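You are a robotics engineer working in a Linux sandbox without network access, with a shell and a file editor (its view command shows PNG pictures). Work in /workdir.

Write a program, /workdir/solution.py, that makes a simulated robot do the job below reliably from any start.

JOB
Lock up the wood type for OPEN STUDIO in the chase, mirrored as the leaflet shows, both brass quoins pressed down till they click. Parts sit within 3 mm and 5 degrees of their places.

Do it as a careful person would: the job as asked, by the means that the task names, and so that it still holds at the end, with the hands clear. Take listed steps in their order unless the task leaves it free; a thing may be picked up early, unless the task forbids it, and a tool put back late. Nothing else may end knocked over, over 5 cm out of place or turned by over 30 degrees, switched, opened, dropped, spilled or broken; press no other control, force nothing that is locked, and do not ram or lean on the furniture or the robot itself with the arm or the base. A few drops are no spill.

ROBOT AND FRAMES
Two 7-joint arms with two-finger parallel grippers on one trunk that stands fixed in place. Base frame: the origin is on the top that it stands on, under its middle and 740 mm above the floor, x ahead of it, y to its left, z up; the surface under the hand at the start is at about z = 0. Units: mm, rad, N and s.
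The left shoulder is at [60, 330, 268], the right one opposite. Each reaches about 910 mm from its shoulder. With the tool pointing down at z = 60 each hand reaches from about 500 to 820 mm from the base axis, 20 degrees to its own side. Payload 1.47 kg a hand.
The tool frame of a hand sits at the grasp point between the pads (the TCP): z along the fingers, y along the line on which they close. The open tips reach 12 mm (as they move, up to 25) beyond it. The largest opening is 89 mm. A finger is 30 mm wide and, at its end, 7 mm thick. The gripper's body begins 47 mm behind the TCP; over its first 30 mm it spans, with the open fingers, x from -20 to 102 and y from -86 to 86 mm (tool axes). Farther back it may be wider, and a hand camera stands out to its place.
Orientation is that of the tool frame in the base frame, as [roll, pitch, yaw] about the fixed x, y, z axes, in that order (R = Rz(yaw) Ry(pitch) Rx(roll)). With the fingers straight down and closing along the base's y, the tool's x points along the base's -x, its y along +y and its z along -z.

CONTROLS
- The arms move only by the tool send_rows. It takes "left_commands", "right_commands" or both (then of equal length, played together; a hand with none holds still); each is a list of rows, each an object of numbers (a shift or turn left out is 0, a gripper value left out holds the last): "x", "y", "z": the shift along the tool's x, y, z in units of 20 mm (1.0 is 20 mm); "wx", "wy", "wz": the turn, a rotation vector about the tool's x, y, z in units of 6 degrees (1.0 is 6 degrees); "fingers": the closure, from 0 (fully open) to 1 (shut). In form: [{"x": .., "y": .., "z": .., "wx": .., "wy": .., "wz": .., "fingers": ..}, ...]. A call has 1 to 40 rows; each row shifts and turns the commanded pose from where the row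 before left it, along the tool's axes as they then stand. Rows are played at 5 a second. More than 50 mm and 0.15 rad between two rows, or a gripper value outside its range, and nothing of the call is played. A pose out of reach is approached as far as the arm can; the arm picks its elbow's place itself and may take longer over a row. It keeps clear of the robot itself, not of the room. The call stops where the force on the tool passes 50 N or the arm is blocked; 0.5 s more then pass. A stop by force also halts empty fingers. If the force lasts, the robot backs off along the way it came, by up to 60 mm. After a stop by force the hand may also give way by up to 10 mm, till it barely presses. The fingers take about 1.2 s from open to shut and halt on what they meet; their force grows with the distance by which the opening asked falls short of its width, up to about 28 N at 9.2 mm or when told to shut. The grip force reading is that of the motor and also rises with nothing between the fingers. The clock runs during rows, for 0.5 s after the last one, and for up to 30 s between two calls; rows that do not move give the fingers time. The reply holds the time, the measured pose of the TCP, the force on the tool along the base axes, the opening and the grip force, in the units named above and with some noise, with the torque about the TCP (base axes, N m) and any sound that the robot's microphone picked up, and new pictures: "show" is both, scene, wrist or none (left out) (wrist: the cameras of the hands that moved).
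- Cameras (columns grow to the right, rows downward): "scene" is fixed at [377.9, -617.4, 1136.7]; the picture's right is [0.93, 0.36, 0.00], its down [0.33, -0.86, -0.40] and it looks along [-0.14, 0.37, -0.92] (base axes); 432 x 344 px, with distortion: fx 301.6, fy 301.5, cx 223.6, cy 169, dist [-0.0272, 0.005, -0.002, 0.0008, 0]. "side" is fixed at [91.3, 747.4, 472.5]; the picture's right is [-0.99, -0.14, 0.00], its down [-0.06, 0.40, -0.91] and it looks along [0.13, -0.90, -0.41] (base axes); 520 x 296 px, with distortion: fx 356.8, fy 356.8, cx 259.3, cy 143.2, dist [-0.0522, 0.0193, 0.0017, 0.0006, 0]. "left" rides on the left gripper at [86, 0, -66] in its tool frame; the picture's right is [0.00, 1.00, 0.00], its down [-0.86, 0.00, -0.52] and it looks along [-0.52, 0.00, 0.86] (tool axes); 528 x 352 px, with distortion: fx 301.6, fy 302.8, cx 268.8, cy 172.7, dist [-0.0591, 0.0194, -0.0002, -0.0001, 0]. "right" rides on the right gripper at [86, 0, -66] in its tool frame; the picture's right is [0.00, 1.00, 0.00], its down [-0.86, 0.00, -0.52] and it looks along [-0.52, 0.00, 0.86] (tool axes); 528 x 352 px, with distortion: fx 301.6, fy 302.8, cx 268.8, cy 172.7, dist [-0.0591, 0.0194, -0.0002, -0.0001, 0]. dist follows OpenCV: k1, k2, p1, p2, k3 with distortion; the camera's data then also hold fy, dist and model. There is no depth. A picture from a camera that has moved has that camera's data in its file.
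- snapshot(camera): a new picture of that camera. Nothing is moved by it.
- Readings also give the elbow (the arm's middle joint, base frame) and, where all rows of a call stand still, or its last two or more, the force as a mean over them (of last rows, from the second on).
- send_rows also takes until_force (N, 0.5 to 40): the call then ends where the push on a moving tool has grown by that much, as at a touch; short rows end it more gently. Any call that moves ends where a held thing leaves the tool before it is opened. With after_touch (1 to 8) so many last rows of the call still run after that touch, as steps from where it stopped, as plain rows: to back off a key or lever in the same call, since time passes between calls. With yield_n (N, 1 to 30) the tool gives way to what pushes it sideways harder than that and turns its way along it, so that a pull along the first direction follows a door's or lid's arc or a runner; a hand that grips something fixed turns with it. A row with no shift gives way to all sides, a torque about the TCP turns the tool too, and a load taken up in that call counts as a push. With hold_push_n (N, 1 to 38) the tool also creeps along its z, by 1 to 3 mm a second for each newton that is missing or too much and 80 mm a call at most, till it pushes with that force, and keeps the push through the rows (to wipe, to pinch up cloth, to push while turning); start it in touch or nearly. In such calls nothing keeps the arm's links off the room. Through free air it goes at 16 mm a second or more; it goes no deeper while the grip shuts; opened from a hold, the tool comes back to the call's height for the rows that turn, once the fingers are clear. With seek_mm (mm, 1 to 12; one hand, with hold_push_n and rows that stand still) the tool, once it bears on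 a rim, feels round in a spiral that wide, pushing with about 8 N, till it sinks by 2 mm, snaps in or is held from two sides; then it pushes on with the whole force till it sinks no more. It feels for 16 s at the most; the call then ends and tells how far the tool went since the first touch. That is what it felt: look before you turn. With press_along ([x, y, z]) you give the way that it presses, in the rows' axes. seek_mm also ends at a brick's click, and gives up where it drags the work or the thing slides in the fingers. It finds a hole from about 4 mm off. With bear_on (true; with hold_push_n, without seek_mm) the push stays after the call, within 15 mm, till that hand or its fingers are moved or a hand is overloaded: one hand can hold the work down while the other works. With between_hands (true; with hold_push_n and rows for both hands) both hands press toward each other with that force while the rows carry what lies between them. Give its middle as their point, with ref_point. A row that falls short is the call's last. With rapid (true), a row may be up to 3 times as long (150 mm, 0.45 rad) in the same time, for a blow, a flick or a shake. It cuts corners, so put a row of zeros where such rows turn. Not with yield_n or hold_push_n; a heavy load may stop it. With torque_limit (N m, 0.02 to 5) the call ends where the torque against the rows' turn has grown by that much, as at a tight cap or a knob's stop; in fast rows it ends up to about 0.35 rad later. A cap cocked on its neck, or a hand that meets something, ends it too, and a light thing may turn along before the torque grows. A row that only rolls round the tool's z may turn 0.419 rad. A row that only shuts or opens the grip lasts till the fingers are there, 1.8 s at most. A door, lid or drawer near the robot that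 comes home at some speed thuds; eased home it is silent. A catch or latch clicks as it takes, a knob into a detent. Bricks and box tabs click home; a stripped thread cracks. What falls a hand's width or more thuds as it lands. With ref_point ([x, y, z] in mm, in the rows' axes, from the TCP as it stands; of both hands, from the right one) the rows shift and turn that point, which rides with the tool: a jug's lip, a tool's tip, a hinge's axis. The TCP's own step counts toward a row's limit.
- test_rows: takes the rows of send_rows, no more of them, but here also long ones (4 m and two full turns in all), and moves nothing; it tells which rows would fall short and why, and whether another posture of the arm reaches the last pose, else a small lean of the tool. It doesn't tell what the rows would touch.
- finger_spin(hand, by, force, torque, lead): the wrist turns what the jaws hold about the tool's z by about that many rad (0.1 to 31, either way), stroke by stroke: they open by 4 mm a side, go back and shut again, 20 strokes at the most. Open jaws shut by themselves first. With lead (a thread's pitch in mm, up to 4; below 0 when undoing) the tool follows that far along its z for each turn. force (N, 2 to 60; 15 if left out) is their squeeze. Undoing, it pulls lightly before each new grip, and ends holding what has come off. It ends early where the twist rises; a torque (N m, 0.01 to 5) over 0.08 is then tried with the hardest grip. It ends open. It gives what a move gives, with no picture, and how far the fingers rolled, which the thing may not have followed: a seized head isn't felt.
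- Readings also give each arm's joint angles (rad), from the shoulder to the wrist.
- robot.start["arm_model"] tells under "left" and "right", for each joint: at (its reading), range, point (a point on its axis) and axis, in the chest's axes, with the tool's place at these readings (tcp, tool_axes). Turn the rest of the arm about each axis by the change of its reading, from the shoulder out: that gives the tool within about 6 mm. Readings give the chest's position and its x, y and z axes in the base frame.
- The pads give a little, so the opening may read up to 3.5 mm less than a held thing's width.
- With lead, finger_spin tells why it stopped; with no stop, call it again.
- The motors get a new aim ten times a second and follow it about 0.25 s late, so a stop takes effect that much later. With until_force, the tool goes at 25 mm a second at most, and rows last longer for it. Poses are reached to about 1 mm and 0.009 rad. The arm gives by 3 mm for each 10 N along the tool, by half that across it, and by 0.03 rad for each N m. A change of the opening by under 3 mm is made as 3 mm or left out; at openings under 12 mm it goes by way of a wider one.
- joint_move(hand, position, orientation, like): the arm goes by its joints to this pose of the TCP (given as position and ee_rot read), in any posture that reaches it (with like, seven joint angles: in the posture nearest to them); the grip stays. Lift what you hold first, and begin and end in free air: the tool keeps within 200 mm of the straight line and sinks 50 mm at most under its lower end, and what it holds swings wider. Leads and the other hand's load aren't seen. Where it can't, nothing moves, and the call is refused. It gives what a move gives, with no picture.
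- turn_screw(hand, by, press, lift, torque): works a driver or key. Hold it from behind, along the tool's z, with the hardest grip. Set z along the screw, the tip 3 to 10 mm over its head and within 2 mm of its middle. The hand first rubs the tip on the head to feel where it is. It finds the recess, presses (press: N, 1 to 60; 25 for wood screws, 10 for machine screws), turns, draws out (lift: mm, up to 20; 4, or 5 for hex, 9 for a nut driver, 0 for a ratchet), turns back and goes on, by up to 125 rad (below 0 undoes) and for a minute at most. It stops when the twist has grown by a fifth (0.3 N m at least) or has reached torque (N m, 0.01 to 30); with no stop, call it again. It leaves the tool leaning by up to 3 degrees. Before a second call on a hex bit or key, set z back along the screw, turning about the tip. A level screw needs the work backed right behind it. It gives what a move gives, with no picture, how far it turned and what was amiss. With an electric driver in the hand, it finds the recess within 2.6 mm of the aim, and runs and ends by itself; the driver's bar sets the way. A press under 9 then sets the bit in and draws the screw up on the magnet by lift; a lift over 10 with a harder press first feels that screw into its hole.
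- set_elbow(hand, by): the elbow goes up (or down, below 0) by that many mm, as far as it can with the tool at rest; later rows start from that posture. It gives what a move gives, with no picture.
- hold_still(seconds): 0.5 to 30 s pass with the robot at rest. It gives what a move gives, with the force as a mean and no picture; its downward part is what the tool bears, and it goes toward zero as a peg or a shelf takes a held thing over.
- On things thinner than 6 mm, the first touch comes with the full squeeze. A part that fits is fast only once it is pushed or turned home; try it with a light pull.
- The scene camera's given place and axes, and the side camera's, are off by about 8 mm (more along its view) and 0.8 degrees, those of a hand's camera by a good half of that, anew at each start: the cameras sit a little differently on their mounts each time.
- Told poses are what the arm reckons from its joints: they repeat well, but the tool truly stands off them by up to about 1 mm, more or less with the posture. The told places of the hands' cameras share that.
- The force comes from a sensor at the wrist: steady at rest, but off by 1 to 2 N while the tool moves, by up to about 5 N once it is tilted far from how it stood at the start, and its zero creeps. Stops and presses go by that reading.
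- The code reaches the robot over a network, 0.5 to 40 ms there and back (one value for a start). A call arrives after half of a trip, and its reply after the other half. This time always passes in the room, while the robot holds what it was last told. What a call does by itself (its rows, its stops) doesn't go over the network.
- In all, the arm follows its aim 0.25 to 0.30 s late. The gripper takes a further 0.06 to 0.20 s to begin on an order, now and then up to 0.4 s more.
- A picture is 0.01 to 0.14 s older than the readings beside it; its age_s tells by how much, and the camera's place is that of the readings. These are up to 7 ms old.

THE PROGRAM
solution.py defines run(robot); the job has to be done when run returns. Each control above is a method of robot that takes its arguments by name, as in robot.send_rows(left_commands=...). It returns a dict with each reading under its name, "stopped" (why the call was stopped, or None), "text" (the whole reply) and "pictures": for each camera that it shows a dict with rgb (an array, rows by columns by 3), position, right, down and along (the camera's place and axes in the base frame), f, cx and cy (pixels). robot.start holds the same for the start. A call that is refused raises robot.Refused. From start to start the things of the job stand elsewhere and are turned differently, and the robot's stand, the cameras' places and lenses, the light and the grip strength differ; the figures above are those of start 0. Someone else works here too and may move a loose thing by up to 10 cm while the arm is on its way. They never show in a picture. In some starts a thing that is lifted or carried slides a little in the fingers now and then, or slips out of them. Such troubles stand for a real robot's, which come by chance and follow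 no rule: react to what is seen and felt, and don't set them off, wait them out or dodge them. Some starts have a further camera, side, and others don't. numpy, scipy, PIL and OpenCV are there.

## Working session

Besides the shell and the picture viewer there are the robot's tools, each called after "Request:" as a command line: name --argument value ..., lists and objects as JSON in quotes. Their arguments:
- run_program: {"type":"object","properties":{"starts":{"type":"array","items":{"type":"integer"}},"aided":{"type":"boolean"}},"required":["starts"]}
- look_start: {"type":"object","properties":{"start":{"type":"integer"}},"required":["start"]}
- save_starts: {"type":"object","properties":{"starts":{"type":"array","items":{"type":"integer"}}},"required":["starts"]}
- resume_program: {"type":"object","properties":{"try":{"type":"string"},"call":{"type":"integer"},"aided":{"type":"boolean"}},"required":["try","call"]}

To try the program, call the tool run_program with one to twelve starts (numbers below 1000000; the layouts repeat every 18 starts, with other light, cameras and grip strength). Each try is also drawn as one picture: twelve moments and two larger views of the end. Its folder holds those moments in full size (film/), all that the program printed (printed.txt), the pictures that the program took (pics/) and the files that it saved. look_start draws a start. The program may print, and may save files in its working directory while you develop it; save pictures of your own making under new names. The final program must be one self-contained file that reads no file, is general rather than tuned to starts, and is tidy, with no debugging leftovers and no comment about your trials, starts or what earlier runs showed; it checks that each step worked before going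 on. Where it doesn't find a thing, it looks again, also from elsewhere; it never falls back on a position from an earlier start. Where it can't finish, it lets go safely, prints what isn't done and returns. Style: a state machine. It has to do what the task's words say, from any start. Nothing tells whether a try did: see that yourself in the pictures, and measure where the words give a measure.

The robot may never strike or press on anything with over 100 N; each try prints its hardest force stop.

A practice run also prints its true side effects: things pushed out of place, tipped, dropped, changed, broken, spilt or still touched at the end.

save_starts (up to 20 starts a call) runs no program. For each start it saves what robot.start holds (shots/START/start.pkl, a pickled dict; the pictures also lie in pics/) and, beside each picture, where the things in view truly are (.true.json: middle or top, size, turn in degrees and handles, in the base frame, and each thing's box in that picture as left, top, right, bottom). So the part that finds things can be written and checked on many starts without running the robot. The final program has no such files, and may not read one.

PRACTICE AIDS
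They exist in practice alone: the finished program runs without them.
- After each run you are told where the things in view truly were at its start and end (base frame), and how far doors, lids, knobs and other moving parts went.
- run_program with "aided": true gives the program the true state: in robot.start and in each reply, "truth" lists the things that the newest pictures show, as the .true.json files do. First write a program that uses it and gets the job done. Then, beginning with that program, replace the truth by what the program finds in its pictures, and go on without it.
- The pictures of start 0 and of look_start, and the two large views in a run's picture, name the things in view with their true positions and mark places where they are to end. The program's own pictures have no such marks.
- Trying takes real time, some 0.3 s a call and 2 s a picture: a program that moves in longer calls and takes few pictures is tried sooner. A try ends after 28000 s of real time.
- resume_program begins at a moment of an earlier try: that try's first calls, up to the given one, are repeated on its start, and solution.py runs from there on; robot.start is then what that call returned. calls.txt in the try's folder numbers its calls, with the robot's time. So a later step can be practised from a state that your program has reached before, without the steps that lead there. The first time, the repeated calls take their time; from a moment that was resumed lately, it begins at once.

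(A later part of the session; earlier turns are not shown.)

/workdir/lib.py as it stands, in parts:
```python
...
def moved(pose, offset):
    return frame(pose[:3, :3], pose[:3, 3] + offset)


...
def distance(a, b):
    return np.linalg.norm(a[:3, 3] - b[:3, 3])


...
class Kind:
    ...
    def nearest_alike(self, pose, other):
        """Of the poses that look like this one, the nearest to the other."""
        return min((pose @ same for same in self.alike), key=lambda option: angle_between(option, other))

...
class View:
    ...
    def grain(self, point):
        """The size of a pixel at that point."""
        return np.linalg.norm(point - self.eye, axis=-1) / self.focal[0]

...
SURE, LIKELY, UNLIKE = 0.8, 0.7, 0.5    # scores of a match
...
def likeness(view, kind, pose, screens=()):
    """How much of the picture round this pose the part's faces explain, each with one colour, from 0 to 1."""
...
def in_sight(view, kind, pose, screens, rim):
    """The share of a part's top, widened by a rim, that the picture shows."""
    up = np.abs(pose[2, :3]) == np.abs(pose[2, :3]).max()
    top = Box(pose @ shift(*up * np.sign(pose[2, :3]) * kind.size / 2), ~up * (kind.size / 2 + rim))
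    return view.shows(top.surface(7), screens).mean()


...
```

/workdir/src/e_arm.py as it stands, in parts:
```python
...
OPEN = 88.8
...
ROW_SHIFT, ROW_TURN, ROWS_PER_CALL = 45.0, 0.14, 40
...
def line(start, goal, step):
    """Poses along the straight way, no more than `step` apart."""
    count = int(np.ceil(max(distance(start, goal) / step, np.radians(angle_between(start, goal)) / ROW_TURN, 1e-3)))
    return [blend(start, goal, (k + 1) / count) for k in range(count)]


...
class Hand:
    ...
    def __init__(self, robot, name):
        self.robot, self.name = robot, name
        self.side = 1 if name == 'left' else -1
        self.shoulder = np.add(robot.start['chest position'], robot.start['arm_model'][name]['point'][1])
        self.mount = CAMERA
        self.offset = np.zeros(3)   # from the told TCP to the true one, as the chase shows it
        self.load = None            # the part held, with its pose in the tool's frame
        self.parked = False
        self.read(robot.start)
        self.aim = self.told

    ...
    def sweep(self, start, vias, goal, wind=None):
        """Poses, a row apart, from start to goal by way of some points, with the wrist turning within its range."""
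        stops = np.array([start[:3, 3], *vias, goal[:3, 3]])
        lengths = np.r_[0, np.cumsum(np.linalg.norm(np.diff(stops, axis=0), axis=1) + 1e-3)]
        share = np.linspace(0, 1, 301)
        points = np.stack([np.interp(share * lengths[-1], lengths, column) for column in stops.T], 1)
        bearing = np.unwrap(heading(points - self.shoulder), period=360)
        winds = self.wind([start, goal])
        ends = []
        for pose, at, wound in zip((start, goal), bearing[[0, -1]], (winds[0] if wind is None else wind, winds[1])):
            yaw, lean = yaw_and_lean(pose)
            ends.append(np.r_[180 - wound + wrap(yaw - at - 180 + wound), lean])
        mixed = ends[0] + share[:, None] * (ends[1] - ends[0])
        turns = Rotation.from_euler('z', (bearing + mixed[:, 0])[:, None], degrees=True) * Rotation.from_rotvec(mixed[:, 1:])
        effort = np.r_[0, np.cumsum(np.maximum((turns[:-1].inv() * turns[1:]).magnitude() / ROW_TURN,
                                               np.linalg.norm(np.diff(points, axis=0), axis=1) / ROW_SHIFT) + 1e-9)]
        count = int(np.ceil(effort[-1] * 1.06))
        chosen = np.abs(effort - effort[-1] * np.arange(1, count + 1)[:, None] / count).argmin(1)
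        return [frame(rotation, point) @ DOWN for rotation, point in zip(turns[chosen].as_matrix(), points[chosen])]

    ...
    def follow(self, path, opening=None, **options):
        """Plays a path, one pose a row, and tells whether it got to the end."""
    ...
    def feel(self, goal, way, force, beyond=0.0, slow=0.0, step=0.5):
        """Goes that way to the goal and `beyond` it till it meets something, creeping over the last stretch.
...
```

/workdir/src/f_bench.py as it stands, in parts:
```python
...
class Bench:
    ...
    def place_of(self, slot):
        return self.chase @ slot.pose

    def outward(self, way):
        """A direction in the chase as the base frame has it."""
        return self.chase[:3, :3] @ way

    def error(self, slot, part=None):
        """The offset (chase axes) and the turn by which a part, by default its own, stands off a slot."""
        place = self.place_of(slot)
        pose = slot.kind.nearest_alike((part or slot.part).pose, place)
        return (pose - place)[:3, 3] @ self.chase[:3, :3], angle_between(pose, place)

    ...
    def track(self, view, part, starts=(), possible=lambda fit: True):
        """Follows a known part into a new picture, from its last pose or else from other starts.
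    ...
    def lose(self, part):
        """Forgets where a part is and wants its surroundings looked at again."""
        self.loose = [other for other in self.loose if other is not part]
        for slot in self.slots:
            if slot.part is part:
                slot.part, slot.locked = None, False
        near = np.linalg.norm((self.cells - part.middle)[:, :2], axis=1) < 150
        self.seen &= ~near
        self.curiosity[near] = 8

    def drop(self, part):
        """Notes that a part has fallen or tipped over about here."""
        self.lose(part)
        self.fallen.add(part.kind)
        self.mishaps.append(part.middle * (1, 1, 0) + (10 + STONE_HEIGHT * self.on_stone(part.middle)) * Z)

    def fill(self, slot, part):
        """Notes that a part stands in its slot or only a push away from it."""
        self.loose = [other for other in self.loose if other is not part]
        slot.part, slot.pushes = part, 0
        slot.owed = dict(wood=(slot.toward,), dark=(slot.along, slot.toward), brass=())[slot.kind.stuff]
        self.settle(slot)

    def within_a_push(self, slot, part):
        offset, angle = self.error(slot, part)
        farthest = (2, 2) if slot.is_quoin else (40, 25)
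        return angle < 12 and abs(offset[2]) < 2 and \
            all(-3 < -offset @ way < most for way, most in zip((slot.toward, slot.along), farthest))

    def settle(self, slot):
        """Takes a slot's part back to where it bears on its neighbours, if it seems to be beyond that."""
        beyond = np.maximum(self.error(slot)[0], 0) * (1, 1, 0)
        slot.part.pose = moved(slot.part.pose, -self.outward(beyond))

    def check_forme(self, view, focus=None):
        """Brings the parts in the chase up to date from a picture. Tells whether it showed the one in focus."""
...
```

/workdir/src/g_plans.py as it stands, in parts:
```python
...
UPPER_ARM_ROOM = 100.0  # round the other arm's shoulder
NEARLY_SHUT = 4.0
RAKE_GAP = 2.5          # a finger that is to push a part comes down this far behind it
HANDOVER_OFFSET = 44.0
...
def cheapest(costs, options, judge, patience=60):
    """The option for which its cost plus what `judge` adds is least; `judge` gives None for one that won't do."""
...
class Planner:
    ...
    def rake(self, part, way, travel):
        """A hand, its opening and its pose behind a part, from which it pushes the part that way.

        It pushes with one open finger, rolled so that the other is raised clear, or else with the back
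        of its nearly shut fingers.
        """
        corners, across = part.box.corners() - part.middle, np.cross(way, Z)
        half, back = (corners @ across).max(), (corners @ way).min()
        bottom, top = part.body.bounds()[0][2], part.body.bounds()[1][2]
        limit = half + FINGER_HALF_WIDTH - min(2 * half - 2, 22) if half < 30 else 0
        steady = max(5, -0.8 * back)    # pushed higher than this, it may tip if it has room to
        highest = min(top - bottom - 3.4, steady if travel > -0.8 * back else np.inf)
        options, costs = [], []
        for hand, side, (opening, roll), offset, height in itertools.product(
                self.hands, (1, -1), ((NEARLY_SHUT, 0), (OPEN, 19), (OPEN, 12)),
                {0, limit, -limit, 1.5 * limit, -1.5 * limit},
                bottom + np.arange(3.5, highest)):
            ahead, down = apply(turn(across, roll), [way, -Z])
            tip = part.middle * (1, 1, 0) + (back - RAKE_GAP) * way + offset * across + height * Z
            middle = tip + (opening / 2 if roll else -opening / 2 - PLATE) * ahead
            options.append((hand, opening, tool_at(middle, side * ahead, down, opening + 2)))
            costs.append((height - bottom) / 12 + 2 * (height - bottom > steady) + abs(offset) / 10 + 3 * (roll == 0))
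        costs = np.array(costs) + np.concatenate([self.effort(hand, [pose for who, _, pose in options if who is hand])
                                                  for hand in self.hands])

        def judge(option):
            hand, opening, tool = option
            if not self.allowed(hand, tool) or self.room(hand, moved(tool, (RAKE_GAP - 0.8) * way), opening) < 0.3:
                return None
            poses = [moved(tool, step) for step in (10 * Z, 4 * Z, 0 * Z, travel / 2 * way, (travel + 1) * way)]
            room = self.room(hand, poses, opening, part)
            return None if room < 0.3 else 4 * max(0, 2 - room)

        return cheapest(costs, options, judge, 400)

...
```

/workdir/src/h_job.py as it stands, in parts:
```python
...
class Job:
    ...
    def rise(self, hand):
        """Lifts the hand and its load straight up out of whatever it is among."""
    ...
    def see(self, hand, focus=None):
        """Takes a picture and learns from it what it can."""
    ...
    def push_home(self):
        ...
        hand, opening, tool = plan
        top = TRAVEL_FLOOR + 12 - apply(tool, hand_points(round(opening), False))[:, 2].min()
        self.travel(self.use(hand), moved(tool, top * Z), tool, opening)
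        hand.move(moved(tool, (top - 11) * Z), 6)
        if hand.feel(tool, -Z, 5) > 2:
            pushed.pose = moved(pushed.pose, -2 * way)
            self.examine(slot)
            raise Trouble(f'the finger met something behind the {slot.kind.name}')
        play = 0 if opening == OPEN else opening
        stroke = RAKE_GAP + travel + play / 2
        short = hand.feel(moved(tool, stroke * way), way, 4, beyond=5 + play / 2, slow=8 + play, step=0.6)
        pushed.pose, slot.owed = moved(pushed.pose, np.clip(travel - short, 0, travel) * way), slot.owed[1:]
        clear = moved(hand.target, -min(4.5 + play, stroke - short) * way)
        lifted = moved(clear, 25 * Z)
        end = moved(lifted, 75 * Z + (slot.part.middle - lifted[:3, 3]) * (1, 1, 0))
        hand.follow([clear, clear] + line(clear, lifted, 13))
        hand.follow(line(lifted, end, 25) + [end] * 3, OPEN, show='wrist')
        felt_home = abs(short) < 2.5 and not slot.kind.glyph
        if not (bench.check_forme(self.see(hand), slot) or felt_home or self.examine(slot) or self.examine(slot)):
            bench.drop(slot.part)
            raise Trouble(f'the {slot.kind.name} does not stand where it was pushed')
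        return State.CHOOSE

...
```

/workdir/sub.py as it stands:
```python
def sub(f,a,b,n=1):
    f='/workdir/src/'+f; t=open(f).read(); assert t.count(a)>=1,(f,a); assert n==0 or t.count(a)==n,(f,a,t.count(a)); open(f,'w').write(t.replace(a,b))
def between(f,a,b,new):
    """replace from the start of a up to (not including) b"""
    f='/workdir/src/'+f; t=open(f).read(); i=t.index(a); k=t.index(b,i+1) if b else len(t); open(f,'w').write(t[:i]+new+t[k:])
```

```bash
cd /workdir && python3 - <<'P'
from sub import *
sub('e_arm.py','''        share = np.linspace(0, 1, 301)
''','''        share = np.linspace(0, 1, 901)
''')
sub('e_arm.py','''        self.parked = False
        for first in range(0, len(path), ROWS_PER_CALL):''','''        self.parked = False
        path = [pose for before, after in zip([self.target, *path], path) for pose in line(before, after, ROW_SHIFT)]
        for first in range(0, len(path), ROWS_PER_CALL):''')
sub('f_bench.py','''        for slot in self.slots:
            if slot.part is None or not (slot is focus or slot.kind.glyph):
                continue
            place = slot.kind.nearest_alike(self.place_of(slot), slot.part.pose)
            gaps = itertools.product((0, 4, 9, 15), (0, 4)) if slot is focus else [(0, 0)]
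            fit = self.track(view, slot.part, [moved(place, -self.outward(a * slot.toward + b * slot.along)) for a, b in gaps],
                             lambda one: ((one.pose - place)[:3, 3] @ self.chase[:3, :2]).max() < 2)
            if fit and fit.grain < 1.0 and fit.score > (LIKELY if slot.kind.glyph else UNLIKE):
                vars(slot.part).update(vars(fit))
                self.settle(slot)
                shown |= slot is focus
        return shown
''','''        for slot in self.slots:
            if slot.part and (slot is focus or slot.kind.glyph):
                gaps = itertools.product((0, 4, 9, 15), (0, 4)) if slot is focus else [(0, 0)]
                shown |= self.find_in_slot(view, slot, gaps) and slot is focus
            if slot.part and slot.kind.stuff == 'dark':
                self.gauge(view, slot)
        return shown

    def find_in_slot(self, view, slot, gaps):
        """Looks for a slot's part where it last stood and at these gaps from its place; tells whether it showed."""
        place = slot.kind.nearest_alike(self.place_of(slot), slot.part.pose)
        starts = [moved(place, -self.outward(a * slot.toward + b * slot.along)) for a, b in gaps]
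        fit = self.track(view, slot.part, starts, lambda one: self.error(slot, one)[0][:2].max() < 2)
        if fit is None or fit.grain > 1.0 or fit.score < (LIKELY if slot.kind.glyph else UNLIKE):
            return False
        vars(slot.part).update(vars(fit))
        self.settle(slot)
        return True

    def gauge(self, view, slot):
        """Finds by its colour how far a bar stands from its corner, which its edges hardly show."""
        bar, gap = slot.part, -self.error(slot)[0] @ slot.along
        screens = self.screens(bar.middle, bar)
        if in_sight(view, bar.kind, bar.pose, screens, -1) > 0.97 and view.grain(bar.middle) < 1.0:
            poses = [moved(bar.pose, (gap - other) * self.outward(slot.along)) for other in np.arange(0, gap + 7, 0.8)]
            scores = [likeness(view, bar.kind, pose, screens) - 0.004 * distance(pose, bar.pose) for pose in poses]
            if max(scores) > LIKELY:
                bar.pose = poses[int(np.argmax(scores))]
''')
sub('g_plans.py','NEARLY_SHUT = 4.0\n','')
sub('g_plans.py','((NEARLY_SHUT, 0), (OPEN, 19), (OPEN, 12))','((0.0, 0), (OPEN, 19), (OPEN, 12))')
sub('g_plans.py','of its nearly shut fingers','of its shut fingers')
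sub('g_plans.py','{0, limit, -limit, 1.5 * limit, -1.5 * limit},','set(np.linspace(-1.5, 1.5, 9) * limit),')
sub('g_plans.py','''abs(offset) / 10 + 3 * (roll == 0))''','''abs(offset) / 10 + 3 * (roll == 0) +
                         max(0, 5 - (top - height)))''')
sub('g_plans.py','return cheapest(costs, options, judge, 400)','return cheapest(costs, options, judge, 1200)')
between('h_job.py','''        play = 0 if opening == OPEN else opening''','''        if not (bench.check_forme(self.see(hand), slot) or felt_home''','''        stroke = RAKE_GAP + travel
        short = hand.feel(moved(tool, stroke * way), way, 4, beyond=4.5, slow=9, step=0.6)
        felt_home = -4 < short < 1.5 and not slot.kind.glyph
        pushed.pose = moved(pushed.pose, np.clip(travel - short, 0, travel) * way)
        if felt_home or slot.kind.glyph or slot.pushes > 3:
            slot.owed = slot.owed[1:]
        clear = moved(hand.target, Z - min(6, stroke - short) * way)
        lifted = moved(clear, 25 * Z)
        end = moved(lifted, 75 * Z + (slot.part.middle - lifted[:3, 3]) * (1, 1, 0))
        hand.follow(line(hand.target, clear, 2.5) + [clear] + line(clear, lifted, 13))
        self.rise(hand)
        hand.follow(line(hand.target, end, 25) + [end] * 3, OPEN, show='wrist')
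''')
P
./build.sh dev 0; export OMP_NUM_THREADS=1; python3 dry.py 0 2 3 > v/dryA.txt 2>&1 & python3 dry.py 6 12 16 > v/dryB.txt 2>&1; wait; cat v/dryA.txt v/dryB.txt; ./build.sh dev 0 20:29 394
```

```text
0 [ 364 -170] star:l/L O:rar/L P:lal/L E:rar/L N:l/L star:r/Rs reglet:rm/L S:lal/L T:l/L U:r/L D:l/L I:r/Rs O:l/L long bar:r/L short bar:l/L long quoin:- short quoin:rar
2 [320  77] star:lal/Ls O:l/Ls P:r/R E:r/R N:r/R star:l/Ls reglet:lm/R S:l/L T:l/Ls U:l/Ls D:r/Rs I:r/R O:lal/Ls long bar:l/R short bar:l/R long quoin:- short quoin:ral
3 [ 371 -166] star:r/L O:rar/L P:lal/L E:r/L N:l/L star:r/Rs reglet:rm/L S:r/L T:lal/L U:r/L D:l/L I:l/L O:r/Rs long bar:r/L short bar:l/L long quoin:- short quoin:rar
6 [322 174] star:lal/Ls O:rar/R P:lal/R E:r/R N:l/R star:r/R reglet:lm/R S:r/Rs T:l/Ls U:l/R D:lal/R I:r/R O:l/R long bar:r/R short bar:l/L long quoin:- short quoin:lal
12 [357 132] star:l/Ls O:l/Ls P:lal/Ls E:l/Ls N:lal/R star:r/R reglet:lm/R S:l/Ls T:l/Ls U:r/R D:r/R I:r/R O:l/R long bar:r/R short bar:l/L long quoin:- short quoin:lal
16 [365 229] star:l/R O:rar/R P:l/R E:r/R N:l/R star:rar/R reglet:lm/R S:l/R T:r/R U:r/R D:l/R I:r/R O:lal/R long bar:r/R short bar:l/L long quoin:- short quoin:lal
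```

```bash
cd /workdir && ls && wc -l src/*.py solution.py && cat build.sh
```

```text
build.sh
crop.py
dev.py
devtruth.py
dry.py
e1.py
e2.py
e3.py
e4.py
explib.py
geo.py
hist.py
kin0.py
lib.py
mont.py
off.py
pics
rect.py
replay.py
runs
shots
show.py
solution.py
src
src_017
start0
sub.py
t1.py
t10.py
t11.py
t12.py
t13.py
t14.py
t15.py
t16.py
t17.py
t18.py
t19.py
t2.py
t20.py
t21.py
t22.py
t23.py
t24.py
t25.py
t26.py
t27.py
t28.py
t29.py
t3.py
t30.py
t31.py
t32.py
t33.py
t34.py
t4.py
t5.py
t6.py
t7.py
t8.py
t9.py
tab.py
tr.py
v
   149 src/a_geometry.py
   207 src/b_models.py
   166 src/c_vision.py
   275 src/d_finding.py
   245 src/e_arm.py
   289 src/f_bench.py
   386 src/g_plans.py
   520 src/h_job.py
  2351 solution.py
  4588 total
#!/bin/bash
# build.sh [dev [stop [run call]]]
cd /workdir
python3 - "$@" <<'P'
import sys,glob,pickle,base64
text='\n\n\n'.join(open(f).read().strip('\n') for f in sorted(glob.glob('src/*.py')))+'\n'
open('lib.py','w').write(text)
res='None'
if len(sys.argv)>4:
    snaps=pickle.load(open(glob.glob('runs/%03d_start%s'%(int(sys.argv[3].partition(':')[0]),sys.argv[3].partition(':')[2] or '*'))[0]+'/snaps.pkl','rb')); n=int(sys.argv[4])
    if n not in snaps: print('have',sorted(snaps)); sys.exit(1)
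    res=repr((n,base64.b64encode(snaps[n]).decode()))
if len(sys.argv)>1: text+=open('dev.py').read().replace('__STOP__',sys.argv[2] if len(sys.argv)>2 else '0').replace('__RESUME__',res)
open('solution.py','w').write(text)
compile(text,'solution.py','exec')
P
```

Request:
resume_program --try "020_start29" --call 394

```text
start 29: the program ran to its end; ended at 940 s after 118 calls; force stops 0; side effects: none; picture: runs/021_start29/film.png
truly, at the start (base frame, mm): star block middle [507.0, 182.0, 12.0], turned -86.0 degrees; letter o block middle [407.0, -617.0, 12.0], turned -163.0 degrees; letter p block middle [204.0, 44.0, 12.0], turned -178.0 degrees; letter e block middle [451.0, -364.0, 12.0], turned -154.0 degrees; letter n block middle [519.0, 22.0, 12.0], turned 131.0 degrees; star block middle [374.0, -442.0, 12.0], turned 144.0 degrees; letter s block middle [177.0, -99.0, 12.0], turned 43.0 degrees; letter t block middle [308.0, 25.0, 12.0], turned 50.0 degrees; letter u block middle [317.0, -517.0, 12.0], turned 23.0 degrees; letter d block middle [386.0, 47.0, 12.0], turned 134.0 degrees; letter i block middle [195.0, -628.0, 12.0], turned 130.0 degrees; letter o block middle [269.0, 99.0, 12.0], turned -33.0 degrees; thin reglet middle [208.0, 216.0, 6.0], turned 146.0 degrees; long spacing bar middle [113.0, -506.0, 9.0], turned 38.0 degrees; short spacing bar middle [368.0, 150.0, 9.0], turned -72.0 degrees; short quoin middle [401.0, -512.0, 8.0], turned -63.0 degrees
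truly, at the end (base frame, mm): star block middle [419.0, -120.0, 32.0], turned -90.0 degrees; letter o block middle [419.0, -230.0, 32.0], turned -90.0 degrees; letter p block middle [419.0, -201.0, 32.0], turned -90.0 degrees; letter e block middle [419.0, -175.0, 32.0], turned -90.0 degrees; letter n block middle [419.0, -147.0, 32.0], turned 90.0 degrees; star block middle [419.0, -256.0, 32.0], turned -90.0 degrees; letter s block middle [356.0, -252.0, 32.0], turned 90.0 degrees; letter t block middle [356.0, -225.0, 32.0], turned -90.0 degrees; letter u block middle [356.0, -197.0, 32.0], turned -90.0 degrees; letter d block middle [356.0, -167.0, 32.0], turned -90.0 degrees; letter i block middle [356.0, -146.0, 32.0], turned -90.0 degrees; letter o block middle [356.0, -124.0, 32.0], turned -90.0 degrees; thin reglet middle [387.0, -188.0, 29.0], turned -90.0 degrees; long spacing bar middle [322.0, -188.0, 29.0], turned 90.0 degrees; short spacing bar middle [387.0, -100.0, 29.0], turned 180.0 degrees; short quoin middle [388.0, -82.0, 31.0], turned 90.0 degrees
END calls 512 pics 18 clock 940 wall 137 cpu 10 troubles 0
```

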